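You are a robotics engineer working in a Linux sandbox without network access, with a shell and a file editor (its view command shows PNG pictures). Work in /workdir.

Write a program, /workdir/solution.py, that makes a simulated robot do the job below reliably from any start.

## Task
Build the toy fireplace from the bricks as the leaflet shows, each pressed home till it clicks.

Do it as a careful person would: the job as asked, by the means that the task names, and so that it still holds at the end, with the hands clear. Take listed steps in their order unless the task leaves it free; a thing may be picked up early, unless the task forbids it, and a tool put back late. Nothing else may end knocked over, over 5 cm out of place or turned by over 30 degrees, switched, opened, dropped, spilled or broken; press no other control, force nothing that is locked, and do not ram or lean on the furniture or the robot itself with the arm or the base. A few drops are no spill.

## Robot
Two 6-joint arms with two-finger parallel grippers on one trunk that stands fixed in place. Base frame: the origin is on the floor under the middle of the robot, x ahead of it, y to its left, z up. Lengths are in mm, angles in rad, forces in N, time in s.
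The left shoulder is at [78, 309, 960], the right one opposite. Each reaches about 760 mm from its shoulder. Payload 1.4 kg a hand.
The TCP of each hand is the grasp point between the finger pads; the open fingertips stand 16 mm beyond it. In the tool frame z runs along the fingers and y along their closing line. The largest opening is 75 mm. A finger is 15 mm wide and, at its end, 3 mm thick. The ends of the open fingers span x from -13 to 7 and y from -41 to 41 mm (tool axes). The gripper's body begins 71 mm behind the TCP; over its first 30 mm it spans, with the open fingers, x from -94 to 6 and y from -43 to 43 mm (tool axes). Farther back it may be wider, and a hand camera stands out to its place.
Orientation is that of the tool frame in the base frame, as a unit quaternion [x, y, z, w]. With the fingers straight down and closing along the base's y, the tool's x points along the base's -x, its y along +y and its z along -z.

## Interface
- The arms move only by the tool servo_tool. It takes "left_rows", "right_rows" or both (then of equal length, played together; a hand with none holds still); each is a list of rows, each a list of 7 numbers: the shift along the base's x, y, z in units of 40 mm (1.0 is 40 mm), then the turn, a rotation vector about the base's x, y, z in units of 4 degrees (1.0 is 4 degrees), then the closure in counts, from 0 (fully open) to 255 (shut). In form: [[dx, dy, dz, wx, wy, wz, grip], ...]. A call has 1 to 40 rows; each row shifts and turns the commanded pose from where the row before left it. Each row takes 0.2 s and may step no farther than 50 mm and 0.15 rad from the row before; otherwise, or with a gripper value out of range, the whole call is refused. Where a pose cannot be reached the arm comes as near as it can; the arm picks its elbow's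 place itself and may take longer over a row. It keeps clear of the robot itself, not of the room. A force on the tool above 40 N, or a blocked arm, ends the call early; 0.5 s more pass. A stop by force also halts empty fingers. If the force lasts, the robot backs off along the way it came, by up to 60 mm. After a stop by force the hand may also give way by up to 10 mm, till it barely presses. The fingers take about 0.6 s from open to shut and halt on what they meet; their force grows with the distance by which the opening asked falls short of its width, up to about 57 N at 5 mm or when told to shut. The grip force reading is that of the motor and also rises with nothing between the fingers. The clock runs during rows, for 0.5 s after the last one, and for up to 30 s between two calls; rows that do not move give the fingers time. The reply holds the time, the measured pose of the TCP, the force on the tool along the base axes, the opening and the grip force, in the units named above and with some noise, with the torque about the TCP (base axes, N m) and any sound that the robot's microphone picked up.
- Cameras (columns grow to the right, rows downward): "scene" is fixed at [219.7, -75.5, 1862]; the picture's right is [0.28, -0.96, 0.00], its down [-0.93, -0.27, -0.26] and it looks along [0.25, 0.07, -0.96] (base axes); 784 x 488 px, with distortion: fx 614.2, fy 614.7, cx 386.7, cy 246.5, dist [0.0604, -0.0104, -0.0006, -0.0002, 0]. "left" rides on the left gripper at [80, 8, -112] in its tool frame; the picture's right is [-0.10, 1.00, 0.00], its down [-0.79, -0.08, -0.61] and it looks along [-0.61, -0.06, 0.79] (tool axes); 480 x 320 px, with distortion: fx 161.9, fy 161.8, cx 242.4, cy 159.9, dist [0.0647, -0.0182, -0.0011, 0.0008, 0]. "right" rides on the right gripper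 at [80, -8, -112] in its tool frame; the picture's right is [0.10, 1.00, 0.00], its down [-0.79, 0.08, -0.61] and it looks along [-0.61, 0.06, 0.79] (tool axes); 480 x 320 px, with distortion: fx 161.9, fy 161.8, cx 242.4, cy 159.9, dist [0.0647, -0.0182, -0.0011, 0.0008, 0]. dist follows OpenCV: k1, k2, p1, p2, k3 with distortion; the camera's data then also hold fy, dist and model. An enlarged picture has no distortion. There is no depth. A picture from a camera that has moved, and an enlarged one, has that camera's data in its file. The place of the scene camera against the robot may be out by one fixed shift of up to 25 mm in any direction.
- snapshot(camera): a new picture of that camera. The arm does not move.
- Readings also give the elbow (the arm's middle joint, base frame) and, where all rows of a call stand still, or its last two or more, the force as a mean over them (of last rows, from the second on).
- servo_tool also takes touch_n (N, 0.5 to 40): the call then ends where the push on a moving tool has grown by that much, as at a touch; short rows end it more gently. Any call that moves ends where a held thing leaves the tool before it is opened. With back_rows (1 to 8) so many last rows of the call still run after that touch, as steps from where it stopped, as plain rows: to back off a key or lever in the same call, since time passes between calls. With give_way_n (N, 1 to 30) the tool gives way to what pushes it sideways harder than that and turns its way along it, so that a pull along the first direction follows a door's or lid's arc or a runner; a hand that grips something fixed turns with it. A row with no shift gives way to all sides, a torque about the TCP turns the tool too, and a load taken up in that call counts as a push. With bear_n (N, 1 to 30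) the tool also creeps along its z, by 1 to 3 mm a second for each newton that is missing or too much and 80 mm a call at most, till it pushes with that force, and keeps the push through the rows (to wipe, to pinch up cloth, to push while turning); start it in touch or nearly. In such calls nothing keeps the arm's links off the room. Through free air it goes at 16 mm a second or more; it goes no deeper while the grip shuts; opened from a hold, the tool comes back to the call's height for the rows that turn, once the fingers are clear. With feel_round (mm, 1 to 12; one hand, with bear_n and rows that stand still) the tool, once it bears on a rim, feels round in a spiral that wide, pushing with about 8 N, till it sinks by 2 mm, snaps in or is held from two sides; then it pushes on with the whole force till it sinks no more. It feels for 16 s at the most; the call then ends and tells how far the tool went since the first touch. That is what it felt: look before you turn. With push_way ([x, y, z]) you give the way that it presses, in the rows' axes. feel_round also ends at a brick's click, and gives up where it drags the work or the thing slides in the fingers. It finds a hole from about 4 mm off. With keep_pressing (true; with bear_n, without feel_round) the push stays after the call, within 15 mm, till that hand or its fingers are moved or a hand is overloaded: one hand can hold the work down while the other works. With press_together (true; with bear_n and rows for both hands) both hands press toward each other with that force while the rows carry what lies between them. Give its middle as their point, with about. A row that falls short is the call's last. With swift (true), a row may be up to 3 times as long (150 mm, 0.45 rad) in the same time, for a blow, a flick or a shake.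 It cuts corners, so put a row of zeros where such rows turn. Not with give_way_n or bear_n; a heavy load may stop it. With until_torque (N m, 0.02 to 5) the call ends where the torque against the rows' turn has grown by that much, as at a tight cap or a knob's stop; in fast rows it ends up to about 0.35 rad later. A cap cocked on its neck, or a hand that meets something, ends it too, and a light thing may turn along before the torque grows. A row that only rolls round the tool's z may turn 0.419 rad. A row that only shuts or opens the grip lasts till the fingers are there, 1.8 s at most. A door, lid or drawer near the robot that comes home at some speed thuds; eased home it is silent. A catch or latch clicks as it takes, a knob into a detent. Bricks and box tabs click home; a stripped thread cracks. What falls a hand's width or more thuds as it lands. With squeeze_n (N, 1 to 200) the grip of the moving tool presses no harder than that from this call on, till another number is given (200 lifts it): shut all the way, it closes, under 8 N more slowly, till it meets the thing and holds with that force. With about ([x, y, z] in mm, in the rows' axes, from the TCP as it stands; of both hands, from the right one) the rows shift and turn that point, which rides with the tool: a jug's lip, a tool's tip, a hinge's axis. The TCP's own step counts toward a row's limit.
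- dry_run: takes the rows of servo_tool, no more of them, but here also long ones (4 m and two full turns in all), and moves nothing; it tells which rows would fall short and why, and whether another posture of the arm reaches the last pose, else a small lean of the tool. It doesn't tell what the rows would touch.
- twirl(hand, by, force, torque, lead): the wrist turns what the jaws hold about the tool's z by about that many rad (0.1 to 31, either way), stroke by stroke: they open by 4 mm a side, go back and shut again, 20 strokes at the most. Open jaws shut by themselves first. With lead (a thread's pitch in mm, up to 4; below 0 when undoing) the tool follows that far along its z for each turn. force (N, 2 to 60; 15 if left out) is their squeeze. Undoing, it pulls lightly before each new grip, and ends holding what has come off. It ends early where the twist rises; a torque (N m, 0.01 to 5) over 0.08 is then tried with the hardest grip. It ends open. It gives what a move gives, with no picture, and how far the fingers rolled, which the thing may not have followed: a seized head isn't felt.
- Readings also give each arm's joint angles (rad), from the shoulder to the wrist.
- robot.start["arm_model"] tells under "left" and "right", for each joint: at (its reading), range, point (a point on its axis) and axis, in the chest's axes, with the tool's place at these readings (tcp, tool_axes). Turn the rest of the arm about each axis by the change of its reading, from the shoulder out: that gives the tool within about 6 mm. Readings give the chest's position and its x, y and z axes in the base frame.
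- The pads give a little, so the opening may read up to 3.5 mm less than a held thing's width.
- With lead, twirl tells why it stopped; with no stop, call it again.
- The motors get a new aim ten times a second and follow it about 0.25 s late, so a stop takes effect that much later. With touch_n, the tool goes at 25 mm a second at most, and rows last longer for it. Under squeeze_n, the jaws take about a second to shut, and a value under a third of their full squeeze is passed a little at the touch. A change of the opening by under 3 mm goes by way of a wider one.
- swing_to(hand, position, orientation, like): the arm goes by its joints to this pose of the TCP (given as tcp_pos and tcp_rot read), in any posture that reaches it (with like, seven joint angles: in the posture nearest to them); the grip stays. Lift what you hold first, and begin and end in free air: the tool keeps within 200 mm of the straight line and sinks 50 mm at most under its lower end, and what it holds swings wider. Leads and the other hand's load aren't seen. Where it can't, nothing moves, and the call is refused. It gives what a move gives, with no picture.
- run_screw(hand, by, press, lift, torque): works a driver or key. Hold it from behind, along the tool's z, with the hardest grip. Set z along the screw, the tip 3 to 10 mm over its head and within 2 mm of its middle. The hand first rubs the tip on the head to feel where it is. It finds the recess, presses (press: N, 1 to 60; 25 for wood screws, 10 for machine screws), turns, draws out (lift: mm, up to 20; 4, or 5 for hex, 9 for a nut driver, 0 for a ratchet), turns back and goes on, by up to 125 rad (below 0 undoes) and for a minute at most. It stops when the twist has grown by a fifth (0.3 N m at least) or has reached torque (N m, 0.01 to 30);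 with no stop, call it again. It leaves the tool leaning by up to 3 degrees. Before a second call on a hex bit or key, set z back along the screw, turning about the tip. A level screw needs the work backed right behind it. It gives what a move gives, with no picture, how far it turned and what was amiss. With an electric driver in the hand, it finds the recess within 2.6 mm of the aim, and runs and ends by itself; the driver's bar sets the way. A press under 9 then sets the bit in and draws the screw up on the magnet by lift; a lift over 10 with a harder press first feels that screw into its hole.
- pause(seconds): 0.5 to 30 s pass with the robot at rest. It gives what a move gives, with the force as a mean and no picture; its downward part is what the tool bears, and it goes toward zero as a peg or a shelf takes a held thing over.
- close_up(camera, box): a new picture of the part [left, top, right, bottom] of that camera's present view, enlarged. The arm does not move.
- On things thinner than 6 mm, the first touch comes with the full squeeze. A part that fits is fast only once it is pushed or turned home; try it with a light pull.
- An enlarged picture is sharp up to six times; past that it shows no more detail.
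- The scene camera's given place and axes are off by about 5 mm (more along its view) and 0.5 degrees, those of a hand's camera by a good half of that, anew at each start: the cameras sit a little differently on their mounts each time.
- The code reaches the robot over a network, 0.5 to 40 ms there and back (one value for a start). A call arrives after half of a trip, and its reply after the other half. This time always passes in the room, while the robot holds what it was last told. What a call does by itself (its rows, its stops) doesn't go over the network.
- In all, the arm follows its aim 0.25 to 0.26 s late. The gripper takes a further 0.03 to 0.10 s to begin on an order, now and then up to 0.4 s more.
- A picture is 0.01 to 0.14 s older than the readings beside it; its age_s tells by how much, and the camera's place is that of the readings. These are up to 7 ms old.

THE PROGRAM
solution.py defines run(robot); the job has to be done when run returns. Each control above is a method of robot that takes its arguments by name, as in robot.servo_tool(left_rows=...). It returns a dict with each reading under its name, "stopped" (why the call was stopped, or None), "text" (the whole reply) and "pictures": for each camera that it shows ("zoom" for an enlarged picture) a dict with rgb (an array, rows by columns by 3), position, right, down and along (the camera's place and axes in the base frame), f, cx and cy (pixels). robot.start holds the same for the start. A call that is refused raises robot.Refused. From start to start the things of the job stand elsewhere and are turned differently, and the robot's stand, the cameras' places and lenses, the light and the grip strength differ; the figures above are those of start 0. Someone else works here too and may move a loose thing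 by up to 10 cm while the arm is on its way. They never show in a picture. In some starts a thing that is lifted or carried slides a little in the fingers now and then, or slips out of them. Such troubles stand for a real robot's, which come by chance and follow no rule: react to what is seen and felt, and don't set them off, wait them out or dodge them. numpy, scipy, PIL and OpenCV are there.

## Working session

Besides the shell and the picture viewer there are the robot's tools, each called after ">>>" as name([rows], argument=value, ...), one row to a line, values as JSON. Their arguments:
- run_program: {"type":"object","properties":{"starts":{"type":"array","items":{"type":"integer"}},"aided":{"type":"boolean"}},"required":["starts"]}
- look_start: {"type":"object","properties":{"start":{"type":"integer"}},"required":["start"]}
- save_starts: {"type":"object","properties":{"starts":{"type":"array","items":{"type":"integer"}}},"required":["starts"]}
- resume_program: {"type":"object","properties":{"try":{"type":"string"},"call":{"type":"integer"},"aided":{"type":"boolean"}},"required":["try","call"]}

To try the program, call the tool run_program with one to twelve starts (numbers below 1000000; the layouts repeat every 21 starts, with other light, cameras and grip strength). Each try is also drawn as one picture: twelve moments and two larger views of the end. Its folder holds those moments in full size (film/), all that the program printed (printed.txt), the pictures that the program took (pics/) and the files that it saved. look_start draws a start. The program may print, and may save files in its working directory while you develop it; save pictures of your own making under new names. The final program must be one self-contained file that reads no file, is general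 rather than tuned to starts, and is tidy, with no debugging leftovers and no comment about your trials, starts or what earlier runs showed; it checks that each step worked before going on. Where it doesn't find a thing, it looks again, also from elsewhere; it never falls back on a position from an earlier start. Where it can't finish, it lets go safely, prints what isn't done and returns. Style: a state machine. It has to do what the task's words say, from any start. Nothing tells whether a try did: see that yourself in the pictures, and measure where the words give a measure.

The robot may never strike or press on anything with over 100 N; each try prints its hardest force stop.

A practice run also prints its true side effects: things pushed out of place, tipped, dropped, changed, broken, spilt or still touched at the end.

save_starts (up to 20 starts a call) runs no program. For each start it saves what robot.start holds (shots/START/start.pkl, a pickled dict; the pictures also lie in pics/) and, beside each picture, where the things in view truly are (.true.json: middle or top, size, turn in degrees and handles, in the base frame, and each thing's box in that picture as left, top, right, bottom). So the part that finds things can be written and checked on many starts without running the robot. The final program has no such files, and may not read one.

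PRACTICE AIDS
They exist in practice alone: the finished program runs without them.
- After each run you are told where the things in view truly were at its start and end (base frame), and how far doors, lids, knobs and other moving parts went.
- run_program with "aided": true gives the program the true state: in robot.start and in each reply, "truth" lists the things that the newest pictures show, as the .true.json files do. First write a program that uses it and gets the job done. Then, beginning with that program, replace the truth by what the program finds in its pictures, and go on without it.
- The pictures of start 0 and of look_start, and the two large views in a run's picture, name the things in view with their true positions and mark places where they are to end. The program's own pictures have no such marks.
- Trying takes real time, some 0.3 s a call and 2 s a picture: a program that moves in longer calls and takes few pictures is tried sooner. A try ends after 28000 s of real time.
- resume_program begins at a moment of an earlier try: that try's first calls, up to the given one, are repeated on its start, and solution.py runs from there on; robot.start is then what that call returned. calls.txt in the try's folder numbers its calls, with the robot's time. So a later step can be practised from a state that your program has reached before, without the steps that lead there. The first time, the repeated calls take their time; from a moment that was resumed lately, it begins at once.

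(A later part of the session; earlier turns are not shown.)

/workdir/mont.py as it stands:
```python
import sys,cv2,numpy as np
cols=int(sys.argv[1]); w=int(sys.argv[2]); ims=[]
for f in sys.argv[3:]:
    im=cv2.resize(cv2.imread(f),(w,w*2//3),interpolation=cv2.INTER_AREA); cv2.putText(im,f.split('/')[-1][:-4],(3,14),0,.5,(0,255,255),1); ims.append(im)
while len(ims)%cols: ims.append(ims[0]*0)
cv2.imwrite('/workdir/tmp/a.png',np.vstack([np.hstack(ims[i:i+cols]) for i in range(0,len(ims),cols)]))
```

>>> run_program(starts=[3001,3002,3003,3004,3005,3006,3007,3008,3009,3010,3011,3012])

```text
start 3001: the program ran to its end; ended at 1100 s after 711 calls; force stops 0; side effects: none; picture: runs/049_start3001/film.png
truly, at the start (base frame, mm): green base plate middle [472.0, 76.0, 745.0], turned 42.0 degrees; black one-by-four brick middle [671.0, 154.0, 752.0], turned -140.0 degrees; black one-by-four brick middle [500.0, -82.0, 752.0], turned -77.0 degrees; orange two-by-two sloped brick middle [401.0, -151.0, 752.0], turned 77.0 degrees; beige two-by-three building plate middle [750.0, 368.0, 745.0], turned 138.0 degrees; beige two-by-three building plate middle [568.0, -417.0, 745.0], turned -16.0 degrees; red two-by-two brick middle [506.0, 476.0, 752.0], turned 72.0 degrees; red two-by-two brick middle [633.0, 265.0, 752.0], turned 53.0 degrees; red two-by-two brick middle [639.0, 70.0, 752.0], turned -8.0 degrees; red two-by-two brick middle [561.0, -337.0, 752.0], turned 75.0 degrees; white two-by-six arch brick middle [581.0, -158.0, 752.0], turned -53.0 degrees; white one-by-two brick middle [427.0, -470.0, 752.0], turned -166.0 degrees; white one-by-two brick middle [549.0, 266.0, 752.0], turned -30.0 degrees; brown two-by-four building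 plate middle [534.0, 338.0, 745.0], turned -3.0 degrees; brown two-by-four building plate middle [464.0, 237.0, 745.0], turned -169.0 degrees; grey two-by-two sloped brick middle [411.0, -256.0, 752.0], turned -172.0 degrees
truly, at the end (base frame, mm): green base plate middle [466.0, 71.0, 745.0], turned 42.0 degrees; black one-by-four brick middle [492.0, 41.0, 777.0], turned -138.0 degrees; black one-by-four brick middle [492.0, 41.0, 758.0], turned -138.0 degrees; orange two-by-two sloped brick middle [476.0, 59.0, 758.0], turned 132.0 degrees; beige two-by-three building plate middle [473.0, 99.0, 752.0], turned -138.0 degrees; beige two-by-three building plate middle [437.0, 67.0, 752.0], turned 42.0 degrees; red two-by-two brick middle [512.0, 91.0, 777.0], turned 132.0 degrees; red two-by-two brick middle [440.0, 27.0, 777.0], turned 42.0 degrees; red two-by-two brick middle [512.0, 91.0, 758.0], turned -48.0 degrees; red two-by-two brick middle [440.0, 27.0, 758.0], turned -48.0 degrees; white two-by-six arch brick middle [476.0, 59.0, 797.0], turned 42.0 degrees; white one-by-two brick middle [434.0, 22.0, 797.0], turned -48.0 degrees; white one-by-two brick middle [518.0, 96.0, 797.0], turned -48.0 degrees; brown two-by-four building plate middle [452.0, 38.0, 809.0], turned -138.0 degrees; brown two-by-four building plate middle [500.0, 80.0, 809.0], turned 42.0 degrees; grey two-by-two sloped brick middle [488.0, 70.0, 822.0], turned 42.0 degrees
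The fireplace is built.

start 3002: the program ran to its end; ended at 1126 s after 762 calls; force stops 1, the hardest at 40 N; side effects: none; picture: runs/049_start3002/film.png
truly, at the start (base frame, mm): green base plate middle [490.0, -156.0, 745.0], turned -97.0 degrees; black one-by-four brick middle [353.0, -135.0, 752.0], turned -160.0 degrees; black one-by-four brick middle [612.0, -346.0, 752.0], turned -70.0 degrees; orange two-by-two sloped brick middle [409.0, -307.0, 752.0], turned 13.0 degrees; beige two-by-three building plate middle [566.0, -15.0, 745.0], turned -28.0 degrees; beige two-by-three building plate middle [350.0, -239.0, 745.0], turned 72.0 degrees; red two-by-two brick middle [464.0, 117.0, 752.0], turned -99.0 degrees; red two-by-two brick middle [391.0, -71.0, 752.0], turned 121.0 degrees; red two-by-two brick middle [380.0, 71.0, 752.0], turned -152.0 degrees; red two-by-two brick middle [331.0, -529.0, 752.0], turned 7.0 degrees; white two-by-six arch brick middle [302.0, -372.0, 752.0], turned -86.0 degrees; white one-by-two brick middle [611.0, -217.0, 752.0], turned 79.0 degrees; white one-by-two brick middle [416.0, 217.0, 752.0], turned -127.0 degrees; brown two-by-four building plate middle [486.0, -2.0, 745.0], turned 13.0 degrees; brown two-by-four building plate middle [611.0, -131.0, 745.0], turned -7.0 degrees; grey two-by-two sloped brick middle [445.0, -392.0, 752.0], turned -92.0 degrees
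truly, at the end (base frame, mm): green base plate middle [498.0, -153.0, 745.0], turned -96.0 degrees; black one-by-four brick middle [459.0, -149.0, 758.0], turned -97.0 degrees; black one-by-four brick middle [459.0, -149.0, 777.0], turned -97.0 degrees; orange two-by-two sloped brick middle [482.0, -152.0, 758.0], turned -7.0 degrees; beige two-by-three building plate middle [512.0, -179.0, 752.0], turned -96.0 degrees; beige two-by-three building plate middle [517.0, -131.0, 752.0], turned 84.0 degrees; red two-by-two brick middle [488.0, -104.0, 777.0], turned -96.0 degrees; red two-by-two brick middle [477.0, -199.0, 758.0], turned 174.0 degrees; red two-by-two brick middle [488.0, -104.0, 758.0], turned 174.0 degrees; red two-by-two brick middle [477.0, -199.0, 777.0], turned -6.0 degrees; white two-by-six arch brick middle [482.0, -152.0, 796.0], turned -96.0 degrees; white one-by-two brick middle [476.0, -207.0, 796.0], turned -6.0 degrees; white one-by-two brick middle [489.0, -96.0, 797.0], turned -6.0 degrees; brown two-by-four building plate middle [479.0, -183.0, 809.0], turned 84.0 degrees; brown two-by-four building plate middle [486.0, -120.0, 809.0], turned 84.0 degrees; grey two-by-two sloped brick middle [481.0, -167.0, 822.0], turned -96.0 degrees
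PICK: the orange sloped brick is not where it was
SEAT: stopped in row 7 (right hand): the force on the tool passed its limit at 40 N (the readings are from after the stop); the commanded pose is now the measured one
The fireplace is built.

start 3003: the program ran to its end; ended at 1250 s after 820 calls; force stops 0; side effects: none; picture: runs/049_start3003/film.png
truly, at the start (base frame, mm): green base plate middle [513.0, -189.0, 745.0], turned 11.0 degrees; black one-by-four brick middle [440.0, 114.0, 752.0], turned 2.0 degrees; black one-by-four brick middle [504.0, -386.0, 752.0], turned 1.0 degrees; orange two-by-two sloped brick middle [650.0, -438.0, 752.0], turned -59.0 degrees; beige two-by-three building plate middle [674.0, -12.0, 745.0], turned 171.0 degrees; beige two-by-three building plate middle [436.0, -562.0, 745.0], turned 89.0 degrees; red two-by-two brick middle [426.0, 19.0, 752.0], turned 54.0 degrees; red two-by-two brick middle [413.0, 202.0, 752.0], turned -71.0 degrees; red two-by-two brick middle [575.0, -72.0, 752.0], turned -59.0 degrees; red two-by-two brick middle [544.0, -483.0, 752.0], turned 84.0 degrees; white two-by-six arch brick middle [624.0, -349.0, 752.0], turned -61.0 degrees; white one-by-two brick middle [376.0, -468.0, 752.0], turned -131.0 degrees; white one-by-two brick middle [545.0, 119.0, 752.0], turned 24.0 degrees; brown two-by-four building plate middle [535.0, 255.0, 745.0], turned -16.0 degrees; brown two-by-four building plate middle [618.0, 272.0, 745.0], turned 74.0 degrees; grey two-by-two sloped brick middle [480.0, -432.0, 752.0], turned -125.0 degrees
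truly, at the end (base frame, mm): green base plate middle [436.0, -209.0, 745.0], turned 12.0 degrees; black one-by-four brick middle [444.0, -248.0, 777.0], turned 12.0 degrees; black one-by-four brick middle [444.0, -248.0, 758.0], turned 12.0 degrees; orange two-by-two sloped brick middle [439.0, -225.0, 758.0], turned 102.0 degrees; beige two-by-three building plate middle [456.0, -188.0, 752.0], turned -168.0 degrees; beige two-by-three building plate middle [409.0, -198.0, 752.0], turned 12.0 degrees; red two-by-two brick middle [486.0, -215.0, 758.0], turned -168.0 degrees; red two-by-two brick middle [486.0, -215.0, 777.0], turned -168.0 degrees; red two-by-two brick middle [392.0, -235.0, 777.0], turned -78.0 degrees; red two-by-two brick middle [392.0, -235.0, 758.0], turned 102.0 degrees; white two-by-six arch brick middle [439.0, -225.0, 797.0], turned -168.0 degrees; white one-by-two brick middle [384.0, -237.0, 797.0], turned 102.0 degrees; white one-by-two brick middle [494.0, -213.0, 797.0], turned 102.0 degrees; brown two-by-four building plate middle [470.0, -218.0, 809.0], turned 12.0 degrees; brown two-by-four building plate middle [408.0, -232.0, 809.0], turned -168.0 degrees; grey two-by-two sloped brick middle [423.0, -228.0, 822.0], turned -168.0 degrees
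PICK: the white 1x2 brick is not where it was
The fireplace is built.

start 3004: the program ran to its end; ended at 1084 s after 755 calls; force stops 0; side effects: none; picture: runs/049_start3004/film.png
truly, at the start (base frame, mm): green base plate middle [524.0, -258.0, 745.0], turned -167.0 degrees; black one-by-four brick middle [374.0, 268.0, 752.0], turned 6.0 degrees; black one-by-four brick middle [410.0, -378.0, 752.0], turned -111.0 degrees; orange two-by-two sloped brick middle [472.0, -659.0, 752.0], turned 0.0 degrees; beige two-by-three building plate middle [566.0, 19.0, 745.0], turned -16.0 degrees; beige two-by-three building plate middle [580.0, -463.0, 745.0], turned 5.0 degrees; red two-by-two brick middle [469.0, 183.0, 752.0], turned -135.0 degrees; red two-by-two brick middle [412.0, -21.0, 752.0], turned 85.0 degrees; red two-by-two brick middle [408.0, 52.0, 752.0], turned 20.0 degrees; red two-by-two brick middle [587.0, -378.0, 752.0], turned -105.0 degrees; white two-by-six arch brick middle [347.0, -509.0, 752.0], turned 83.0 degrees; white one-by-two brick middle [376.0, -304.0, 752.0], turned -18.0 degrees; white one-by-two brick middle [559.0, -65.0, 752.0], turned 48.0 degrees; brown two-by-four building plate middle [375.0, -237.0, 745.0], turned -152.0 degrees; brown two-by-four building plate middle [503.0, -131.0, 745.0], turned 84.0 degrees; grey two-by-two sloped brick middle [494.0, -501.0, 752.0], turned -179.0 degrees
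truly, at the end (base frame, mm): green base plate middle [518.0, -248.0, 745.0], turned -167.0 degrees; black one-by-four brick middle [510.0, -209.0, 777.0], turned 13.0 degrees; black one-by-four brick middle [509.0, -209.0, 758.0], turned -167.0 degrees; orange two-by-two sloped brick middle [515.0, -232.0, 758.0], turned -77.0 degrees; beige two-by-three building plate middle [545.0, -258.0, 752.0], turned 13.0 degrees; beige two-by-three building plate middle [499.0, -269.0, 752.0], turned -167.0 degrees; red two-by-two brick middle [562.0, -221.0, 777.0], turned 13.0 degrees; red two-by-two brick middle [468.0, -243.0, 758.0], turned 13.0 degrees; red two-by-two brick middle [562.0, -221.0, 758.0], turned -167.0 degrees; red two-by-two brick middle [468.0, -243.0, 777.0], turned -77.0 degrees; white two-by-six arch brick middle [515.0, -232.0, 797.0], turned -167.0 degrees; white one-by-two brick middle [460.0, -244.0, 796.0], turned 103.0 degrees; white one-by-two brick middle [569.0, -220.0, 797.0], turned -77.0 degrees; brown two-by-four building plate middle [546.0, -225.0, 809.0], turned -167.0 degrees; brown two-by-four building plate middle [484.0, -239.0, 809.0], turned 13.0 degrees; grey two-by-two sloped brick middle [499.0, -236.0, 822.0], turned -167.0 degrees
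PICK: the fingers do not get down beside the brown 2x4 plate
The fireplace is built.

start 3005: the program ran to its end; ended at 1222 s after 788 calls; force stops 0; side effects: none; picture: runs/049_start3005/film.png
truly, at the start (base frame, mm): green base plate middle [531.0, -170.0, 745.0], turned -89.0 degrees; black one-by-four brick middle [405.0, 37.0, 752.0], turned 88.0 degrees; black one-by-four brick middle [539.0, -359.0, 752.0], turned -106.0 degrees; orange two-by-two sloped brick middle [475.0, -375.0, 752.0], turned 86.0 degrees; beige two-by-three building plate middle [491.0, -30.0, 745.0], turned 4.0 degrees; beige two-by-three building plate middle [423.0, -45.0, 745.0], turned 90.0 degrees; red two-by-two brick middle [708.0, 96.0, 752.0], turned -79.0 degrees; red two-by-two brick middle [463.0, 301.0, 752.0], turned -17.0 degrees; red two-by-two brick middle [590.0, 37.0, 752.0], turned 1.0 degrees; red two-by-two brick middle [621.0, -210.0, 752.0], turned 72.0 degrees; white two-by-six arch brick middle [371.0, -365.0, 752.0], turned -115.0 degrees; white one-by-two brick middle [381.0, -262.0, 752.0], turned 137.0 degrees; white one-by-two brick middle [650.0, -35.0, 752.0], turned -167.0 degrees; brown two-by-four building plate middle [426.0, 214.0, 745.0], turned -38.0 degrees; brown two-by-four building plate middle [406.0, -151.0, 745.0], turned -64.0 degrees; grey two-by-two sloped brick middle [454.0, -485.0, 752.0], turned -26.0 degrees
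truly, at the end (base frame, mm): green base plate middle [502.0, -176.0, 745.0], turned -90.0 degrees; black one-by-four brick middle [542.0, -176.0, 777.0], turned -90.0 degrees; black one-by-four brick middle [542.0, -176.0, 758.0], turned 90.0 degrees; orange two-by-two sloped brick middle [518.0, -176.0, 758.0], turned -180.0 degrees; beige two-by-three building plate middle [486.0, -200.0, 752.0], turned -90.0 degrees; beige two-by-three building plate middle [486.0, -152.0, 752.0], turned 90.0 degrees; red two-by-two brick middle [519.0, -224.0, 777.0], turned 0.0 degrees; red two-by-two brick middle [518.0, -128.0, 758.0], turned 90.0 degrees; red two-by-two brick middle [518.0, -128.0, 777.0], turned -90.0 degrees; red two-by-two brick middle [519.0, -224.0, 758.0], turned 90.0 degrees; white two-by-six arch brick middle [518.0, -176.0, 796.0], turned -90.0 degrees; white one-by-two brick middle [518.0, -120.0, 796.0], turned 0.0 degrees; white one-by-two brick middle [519.0, -232.0, 796.0], turned 0.0 degrees; brown two-by-four building plate middle [518.0, -208.0, 809.0], turned 90.0 degrees; brown two-by-four building plate middle [518.0, -144.0, 809.0], turned -90.0 degrees; grey two-by-two sloped brick middle [518.0, -160.0, 822.0], turned 90.0 degrees
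The fireplace is built.

start 3006: the program ran to its end; ended at 1136 s after 748 calls; force stops 0; side effects: none; picture: runs/049_start3006/film.png
truly, at the start (base frame, mm): green base plate middle [506.0, -114.0, 745.0], turned 97.0 degrees; black one-by-four brick middle [689.0, 91.0, 752.0], turned 13.0 degrees; black one-by-four brick middle [404.0, -231.0, 752.0], turned -67.0 degrees; orange two-by-two sloped brick middle [374.0, -543.0, 752.0], turned 51.0 degrees; beige two-by-three building plate middle [562.0, 113.0, 745.0], turned 146.0 degrees; beige two-by-three building plate middle [504.0, -548.0, 745.0], turned 65.0 degrees; red two-by-two brick middle [485.0, 170.0, 752.0], turned -47.0 degrees; red two-by-two brick middle [569.0, 216.0, 752.0], turned -173.0 degrees; red two-by-two brick middle [557.0, 299.0, 752.0], turned -21.0 degrees; red two-by-two brick middle [425.0, -426.0, 752.0], turned -35.0 degrees; white two-by-six arch brick middle [540.0, -313.0, 752.0], turned -160.0 degrees; white one-by-two brick middle [397.0, -155.0, 752.0], turned -112.0 degrees; white one-by-two brick middle [408.0, -85.0, 752.0], turned 168.0 degrees; brown two-by-four building plate middle [466.0, 247.0, 745.0], turned -80.0 degrees; brown two-by-four building plate middle [608.0, -36.0, 745.0], turned -105.0 degrees; grey two-by-two sloped brick middle [417.0, -364.0, 752.0], turned -104.0 degrees
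truly, at the end (base frame, mm): green base plate middle [498.0, -118.0, 745.0], turned 95.0 degrees; black one-by-four brick middle [538.0, -115.0, 777.0], turned -85.0 degrees; black one-by-four brick middle [538.0, -115.0, 758.0], turned 95.0 degrees; orange two-by-two sloped brick middle [514.0, -117.0, 758.0], turned -175.0 degrees; beige two-by-three building plate middle [480.0, -96.0, 752.0], turned -85.0 degrees; beige two-by-three building plate middle [485.0, -144.0, 752.0], turned 95.0 degrees; red two-by-two brick middle [519.0, -165.0, 758.0], turned -85.0 degrees; red two-by-two brick middle [510.0, -69.0, 777.0], turned 95.0 degrees; red two-by-two brick middle [519.0, -165.0, 777.0], turned -175.0 degrees; red two-by-two brick middle [510.0, -69.0, 758.0], turned 5.0 degrees; white two-by-six arch brick middle [514.0, -117.0, 796.0], turned -85.0 degrees; white one-by-two brick middle [509.0, -61.0, 797.0], turned -175.0 degrees; white one-by-two brick middle [519.0, -173.0, 796.0], turned 5.0 degrees; brown two-by-four building plate middle [517.0, -149.0, 809.0], turned 95.0 degrees; brown two-by-four building plate middle [511.0, -85.0, 809.0], turned -85.0 degrees; grey two-by-two sloped brick middle [515.0, -133.0, 822.0], turned -85.0 degrees
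The fireplace is built.

start 3007: the program ran to its end; ended at 1020 s after 697 calls; force stops 0; side effects: none; picture: runs/049_start3007/film.png
truly, at the start (base frame, mm): green base plate middle [402.0, 6.0, 745.0], turned 176.0 degrees; black one-by-four brick middle [260.0, 360.0, 752.0], turned 132.0 degrees; black one-by-four brick middle [287.0, -416.0, 752.0], turned 55.0 degrees; orange two-by-two sloped brick middle [262.0, -335.0, 752.0], turned -6.0 degrees; beige two-by-three building plate middle [476.0, 154.0, 745.0], turned 92.0 degrees; beige two-by-three building plate middle [438.0, -117.0, 745.0], turned -73.0 degrees; red two-by-two brick middle [262.0, 171.0, 752.0], turned -134.0 degrees; red two-by-two brick middle [578.0, 263.0, 752.0], turned 104.0 degrees; red two-by-two brick middle [400.0, -246.0, 752.0], turned -154.0 degrees; white two-by-six arch brick middle [511.0, -244.0, 752.0], turned -171.0 degrees; white one-by-two brick middle [558.0, -74.0, 752.0], turned 167.0 degrees; white one-by-two brick middle [523.0, 220.0, 752.0], turned 51.0 degrees; brown two-by-four building plate middle [275.0, 432.0, 745.0], turned -11.0 degrees; brown two-by-four building plate middle [357.0, 225.0, 745.0], turned -61.0 degrees; grey two-by-two sloped brick middle [278.0, -68.0, 752.0], turned -97.0 degrees; grey two-by-two sloped brick middle [400.0, -357.0, 752.0], turned 125.0 degrees
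truly, at the end (base frame, mm): green base plate middle [385.0, 26.0, 745.0], turned 174.0 degrees; black one-by-four brick middle [388.0, 66.0, 758.0], turned 174.0 degrees; black one-by-four brick middle [389.0, 66.0, 777.0], turned -6.0 degrees; orange two-by-two sloped brick middle [386.0, 42.0, 758.0], turned -96.0 degrees; beige two-by-three building plate middle [359.0, 12.0, 752.0], turned -6.0 degrees; beige two-by-three building plate middle [407.0, 8.0, 752.0], turned 174.0 degrees; red two-by-two brick middle [434.0, 37.0, 758.0], turned 174.0 degrees; red two-by-two brick middle [338.0, 47.0, 777.0], turned -96.0 degrees; red two-by-two brick middle [338.0, 47.0, 758.0], turned 84.0 degrees; red two-by-two brick middle [434.0, 37.0, 777.0], turned -96.0 degrees; white two-by-six arch brick middle [386.0, 42.0, 796.0], turned 174.0 degrees; white one-by-two brick middle [442.0, 36.0, 797.0], turned -96.0 degrees; white one-by-two brick middle [330.0, 47.0, 796.0], turned -96.0 degrees; brown two-by-four building plate middle [418.0, 39.0, 809.0], turned -6.0 degrees; brown two-by-four building plate middle [354.0, 45.0, 809.0], turned -6.0 degrees; grey two-by-two sloped brick middle [370.0, 43.0, 822.0], turned 174.0 degrees
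PICK: the beige 2x3 plate is not where it was
The fireplace is built.

start 3008: the program ran to its end; ended at 1163 s after 771 calls; force stops 0; side effects: none; picture: runs/049_start3008/film.png
truly, at the start (base frame, mm): green base plate middle [546.0, -180.0, 745.0], turned 179.0 degrees; black one-by-four brick middle [512.0, -26.0, 752.0], turned -137.0 degrees; black one-by-four brick middle [655.0, -325.0, 752.0], turned -157.0 degrees; orange two-by-two sloped brick middle [368.0, -305.0, 752.0], turned -64.0 degrees; beige two-by-three building plate middle [577.0, 155.0, 745.0], turned 118.0 degrees; beige two-by-three building plate middle [428.0, -44.0, 745.0], turned -31.0 degrees; red two-by-two brick middle [594.0, -85.0, 752.0], turned 62.0 degrees; red two-by-two brick middle [632.0, 59.0, 752.0], turned -13.0 degrees; red two-by-two brick middle [440.0, 269.0, 752.0], turned 121.0 degrees; red two-by-two brick middle [507.0, -277.0, 752.0], turned 15.0 degrees; white two-by-six arch brick middle [575.0, -443.0, 752.0], turned 61.0 degrees; white one-by-two brick middle [659.0, -271.0, 752.0], turned -131.0 degrees; white one-by-two brick middle [474.0, 67.0, 752.0], turned -30.0 degrees; brown two-by-four building plate middle [455.0, 143.0, 745.0], turned -151.0 degrees; brown two-by-four building plate middle [631.0, 255.0, 745.0], turned 122.0 degrees; grey two-by-two sloped brick middle [421.0, -588.0, 752.0], turned -14.0 degrees
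truly, at the end (base frame, mm): green base plate middle [483.0, -186.0, 745.0], turned 178.0 degrees; black one-by-four brick middle [482.0, -226.0, 758.0], turned 177.0 degrees; black one-by-four brick middle [482.0, -226.0, 777.0], turned 178.0 degrees; orange two-by-two sloped brick middle [483.0, -202.0, 758.0], turned 87.0 degrees; beige two-by-three building plate middle [508.0, -171.0, 752.0], turned 178.0 degrees; beige two-by-three building plate middle [460.0, -169.0, 752.0], turned 178.0 degrees; red two-by-two brick middle [531.0, -204.0, 777.0], turned -3.0 degrees; red two-by-two brick middle [435.0, -200.0, 777.0], turned -93.0 degrees; red two-by-two brick middle [435.0, -200.0, 758.0], turned 177.0 degrees; red two-by-two brick middle [531.0, -204.0, 758.0], turned -3.0 degrees; white two-by-six arch brick middle [483.0, -202.0, 797.0], turned -2.0 degrees; white one-by-two brick middle [539.0, -205.0, 797.0], turned -93.0 degrees; white one-by-two brick middle [427.0, -200.0, 797.0], turned -93.0 degrees; brown two-by-four building plate middle [515.0, -204.0, 809.0], turned -2.0 degrees; brown two-by-four building plate middle [451.0, -201.0, 809.0], turned 178.0 degrees; grey two-by-two sloped brick middle [499.0, -203.0, 822.0], turned -2.0 degrees
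The fireplace is built.

start 3009: the program ran to its end; ended at 1018 s after 688 calls; force stops 0; side effects: none; picture: runs/049_start3009/film.png
truly, at the start (base frame, mm): green base plate middle [483.0, -186.0, 745.0], turned -92.0 degrees; black one-by-four brick middle [426.0, -22.0, 752.0], turned 95.0 degrees; black one-by-four brick middle [512.0, -345.0, 752.0], turned 8.0 degrees; orange two-by-two sloped brick middle [323.0, -244.0, 752.0], turned 98.0 degrees; beige two-by-three building plate middle [338.0, -46.0, 745.0], turned 178.0 degrees; beige two-by-three building plate middle [491.0, -473.0, 745.0], turned -122.0 degrees; red two-by-two brick middle [405.0, 330.0, 752.0], turned -64.0 degrees; red two-by-two brick middle [454.0, 108.0, 752.0], turned 18.0 degrees; red two-by-two brick middle [555.0, 126.0, 752.0], turned 76.0 degrees; red two-by-two brick middle [308.0, -299.0, 752.0], turned -144.0 degrees; white two-by-six arch brick middle [380.0, -336.0, 752.0], turned 70.0 degrees; white one-by-two brick middle [585.0, -302.0, 752.0], turned -4.0 degrees; white one-by-two brick middle [558.0, -64.0, 752.0], turned 147.0 degrees; brown two-by-four building plate middle [590.0, -151.0, 745.0], turned 83.0 degrees; brown two-by-four building plate middle [369.0, 133.0, 745.0], turned -23.0 degrees; grey two-by-two sloped brick middle [427.0, -481.0, 752.0], turned -12.0 degrees
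truly, at the end (base frame, mm): green base plate middle [471.0, -192.0, 745.0], turned -93.0 degrees; black one-by-four brick middle [511.0, -194.0, 758.0], turned -93.0 degrees; black one-by-four brick middle [510.0, -194.0, 777.0], turned -93.0 degrees; orange two-by-two sloped brick middle [487.0, -193.0, 758.0], turned 177.0 degrees; beige two-by-three building plate middle [456.0, -167.0, 752.0], turned 87.0 degrees; beige two-by-three building plate middle [453.0, -215.0, 752.0], turned -93.0 degrees; red two-by-two brick middle [490.0, -145.0, 777.0], turned -3.0 degrees; red two-by-two brick middle [484.0, -241.0, 758.0], turned -3.0 degrees; red two-by-two brick middle [484.0, -241.0, 777.0], turned -4.0 degrees; red two-by-two brick middle [490.0, -145.0, 758.0], turned -4.0 degrees; white two-by-six arch brick middle [487.0, -193.0, 796.0], turned 87.0 degrees; white one-by-two brick middle [490.0, -137.0, 797.0], turned 177.0 degrees; white one-by-two brick middle [483.0, -249.0, 796.0], turned 177.0 degrees; brown two-by-four building plate middle [489.0, -161.0, 809.0], turned 87.0 degrees; brown two-by-four building plate middle [485.0, -225.0, 809.0], turned 87.0 degrees; grey two-by-two sloped brick middle [486.0, -209.0, 822.0], turned -94.0 degrees
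The fireplace is built.

start 3010: the program ran to its end; ended at 1191 s after 786 calls; force stops 0; side effects: none; picture: runs/049_start3010/film.png
truly, at the start (base frame, mm): green base plate middle [549.0, 90.0, 745.0], turned -93.0 degrees; black one-by-four brick middle [383.0, 31.0, 752.0], turned 164.0 degrees; black one-by-four brick middle [551.0, -290.0, 752.0], turned 30.0 degrees; orange two-by-two sloped brick middle [481.0, -250.0, 752.0], turned 97.0 degrees; beige two-by-three building plate middle [471.0, 269.0, 745.0], turned 63.0 degrees; beige two-by-three building plate middle [337.0, -331.0, 745.0], turned -134.0 degrees; red two-by-two brick middle [600.0, 376.0, 752.0], turned -94.0 degrees; red two-by-two brick middle [311.0, -2.0, 752.0], turned 109.0 degrees; red two-by-two brick middle [388.0, 290.0, 752.0], turned -92.0 degrees; red two-by-two brick middle [403.0, -165.0, 752.0], turned 92.0 degrees; white two-by-six arch brick middle [331.0, -219.0, 752.0], turned -104.0 degrees; white one-by-two brick middle [399.0, -80.0, 752.0], turned -165.0 degrees; white one-by-two brick middle [395.0, 413.0, 752.0], turned -9.0 degrees; brown two-by-four building plate middle [510.0, 443.0, 745.0], turned -4.0 degrees; brown two-by-four building plate middle [391.0, 158.0, 745.0], turned 52.0 degrees; grey two-by-two sloped brick middle [428.0, -441.0, 752.0], turned -167.0 degrees
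truly, at the end (base frame, mm): green base plate middle [487.0, 141.0, 745.0], turned -93.0 degrees; black one-by-four brick middle [528.0, 139.0, 758.0], turned -93.0 degrees; black one-by-four brick middle [528.0, 139.0, 777.0], turned 87.0 degrees; orange two-by-two sloped brick middle [503.0, 140.0, 758.0], turned 177.0 degrees; beige two-by-three building plate middle [473.0, 165.0, 752.0], turned 87.0 degrees; beige two-by-three building plate middle [470.0, 118.0, 752.0], turned -93.0 degrees; red two-by-two brick middle [506.0, 188.0, 777.0], turned 177.0 degrees; red two-by-two brick middle [506.0, 188.0, 758.0], turned 177.0 degrees; red two-by-two brick middle [501.0, 92.0, 758.0], turned 177.0 degrees; red two-by-two brick middle [501.0, 92.0, 777.0], turned -3.0 degrees; white two-by-six arch brick middle [503.0, 140.0, 796.0], turned -93.0 degrees; white one-by-two brick middle [506.0, 196.0, 796.0], turned -3.0 degrees; white one-by-two brick middle [501.0, 84.0, 796.0], turned -3.0 degrees; brown two-by-four building plate middle [502.0, 108.0, 809.0], turned -93.0 degrees; brown two-by-four building plate middle [505.0, 172.0, 809.0], turned -93.0 degrees; grey two-by-two sloped brick middle [503.0, 124.0, 822.0], turned -93.0 degrees
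The fireplace is built.

start 3011: the program ran to its end; ended at 907 s after 627 calls; force stops 0; side effects: none; picture: runs/049_start3011/film.png
truly, at the start (base frame, mm): green base plate middle [391.0, -15.0, 745.0], turned -90.0 degrees; black one-by-four brick middle [363.0, 436.0, 752.0], turned 23.0 degrees; black one-by-four brick middle [397.0, -333.0, 752.0], turned 27.0 degrees; orange two-by-two sloped brick middle [295.0, -110.0, 752.0], turned -78.0 degrees; beige two-by-three building plate middle [485.0, 27.0, 745.0], turned 25.0 degrees; beige two-by-three building plate middle [486.0, -153.0, 745.0], turned -83.0 degrees; red two-by-two brick middle [348.0, 254.0, 752.0], turned 29.0 degrees; red two-by-two brick middle [519.0, 261.0, 752.0], turned 8.0 degrees; red two-by-two brick middle [565.0, 341.0, 752.0], turned 68.0 degrees; red two-by-two brick middle [234.0, -114.0, 752.0], turned 107.0 degrees; white two-by-six arch brick middle [360.0, -251.0, 752.0], turned 152.0 degrees; white one-by-two brick middle [507.0, -387.0, 752.0], turned -102.0 degrees; white one-by-two brick middle [499.0, 130.0, 752.0], turned 159.0 degrees; brown two-by-four building plate middle [412.0, 136.0, 745.0], turned -68.0 degrees; brown two-by-four building plate middle [249.0, 159.0, 745.0], turned -48.0 degrees; grey two-by-two sloped brick middle [244.0, -294.0, 752.0], turned -84.0 degrees
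truly, at the end (base frame, mm): green base plate middle [378.0, -26.0, 745.0], turned -89.0 degrees; black one-by-four brick middle [338.0, -27.0, 758.0], turned -89.0 degrees; black one-by-four brick middle [338.0, -27.0, 777.0], turned 91.0 degrees; orange two-by-two sloped brick middle [362.0, -26.0, 758.0], turned 1.0 degrees; beige two-by-three building plate middle [393.0, -2.0, 752.0], turned -89.0 degrees; beige two-by-three building plate middle [394.0, -50.0, 752.0], turned -89.0 degrees; red two-by-two brick middle [361.0, 22.0, 758.0], turned 91.0 degrees; red two-by-two brick middle [362.0, -74.0, 758.0], turned 1.0 degrees; red two-by-two brick middle [363.0, -74.0, 777.0], turned 1.0 degrees; red two-by-two brick middle [361.0, 22.0, 777.0], turned -179.0 degrees; white two-by-six arch brick middle [362.0, -26.0, 796.0], turned -89.0 degrees; white one-by-two brick middle [363.0, -82.0, 796.0], turned -179.0 degrees; white one-by-two brick middle [361.0, 30.0, 796.0], turned 1.0 degrees; brown two-by-four building plate middle [362.0, -58.0, 809.0], turned -89.0 degrees; brown two-by-four building plate middle [361.0, 6.0, 809.0], turned -89.0 degrees; grey two-by-two sloped brick middle [362.0, -42.0, 822.0], turned -89.0 degrees
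The fireplace is built.

start 3012: the program ran to its end; ended at 1283 s after 830 calls; force stops 0; side effects: none; picture: runs/049_start3012/film.png
truly, at the start (base frame, mm): green base plate middle [548.0, -183.0, 745.0], turned -108.0 degrees; black one-by-four brick middle [440.0, 319.0, 752.0], turned -100.0 degrees; black one-by-four brick middle [628.0, -434.0, 752.0], turned -87.0 degrees; orange two-by-two sloped brick middle [565.0, -526.0, 752.0], turned 4.0 degrees; beige two-by-three building plate middle [405.0, 181.0, 745.0], turned -153.0 degrees; beige two-by-three building plate middle [484.0, -49.0, 745.0], turned -171.0 degrees; red two-by-two brick middle [626.0, -52.0, 752.0], turned 4.0 degrees; red two-by-two brick middle [604.0, 219.0, 752.0], turned -132.0 degrees; red two-by-two brick middle [424.0, 97.0, 752.0], turned 111.0 degrees; red two-by-two brick middle [493.0, -487.0, 752.0], turned -115.0 degrees; white two-by-six arch brick middle [472.0, -348.0, 752.0], turned 54.0 degrees; white one-by-two brick middle [650.0, -124.0, 752.0], turned -50.0 degrees; white one-by-two brick middle [573.0, -29.0, 752.0], turned -140.0 degrees; brown two-by-four building plate middle [498.0, 31.0, 745.0], turned -55.0 degrees; brown two-by-four building plate middle [684.0, 94.0, 745.0], turned -143.0 degrees; grey two-by-two sloped brick middle [583.0, -334.0, 752.0], turned 83.0 degrees
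truly, at the end (base frame, mm): green base plate middle [497.0, -218.0, 745.0], turned -105.0 degrees; black one-by-four brick middle [535.0, -229.0, 758.0], turned 75.0 degrees; black one-by-four brick middle [535.0, -229.0, 777.0], turned -105.0 degrees; orange two-by-two sloped brick middle [512.0, -222.0, 758.0], turned 165.0 degrees; beige two-by-three building plate middle [475.0, -237.0, 752.0], turned 75.0 degrees; beige two-by-three building plate middle [488.0, -191.0, 752.0], turned 74.0 degrees; red two-by-two brick middle [499.0, -268.0, 777.0], turned -106.0 degrees; red two-by-two brick middle [525.0, -176.0, 777.0], turned -15.0 degrees; red two-by-two brick middle [499.0, -269.0, 758.0], turned 74.0 degrees; red two-by-two brick middle [525.0, -176.0, 758.0], turned -105.0 degrees; white two-by-six arch brick middle [512.0, -222.0, 797.0], turned 75.0 degrees; white one-by-two brick middle [497.0, -276.0, 797.0], turned 165.0 degrees; white one-by-two brick middle [527.0, -168.0, 797.0], turned 165.0 degrees; brown two-by-four building plate middle [520.0, -191.0, 809.0], turned -105.0 degrees; brown two-by-four building plate middle [503.0, -253.0, 809.0], turned -105.0 degrees; grey two-by-two sloped brick middle [516.0, -207.0, 822.0], turned 74.0 degrees
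DRAG: the base plate is not where it was
The fireplace is built.
```

```bash
cd /workdir && cp solution.py final049.py; ./py mont.py 4 480 $(for d in runs/049_*; do ls $d/pics/*_zoom.png | sort -V | tail -1; done); grep -n -i "stop" runs/049_start3002/calls.txt | head -3 | cut -c1-200; sed -n 1,3p runs/049_start3002/calls.txt | cut -c1-200
```

```text
1 3.5 s servo_tool
2 5.9 s servo_tool
3 5.9 s close_up
```

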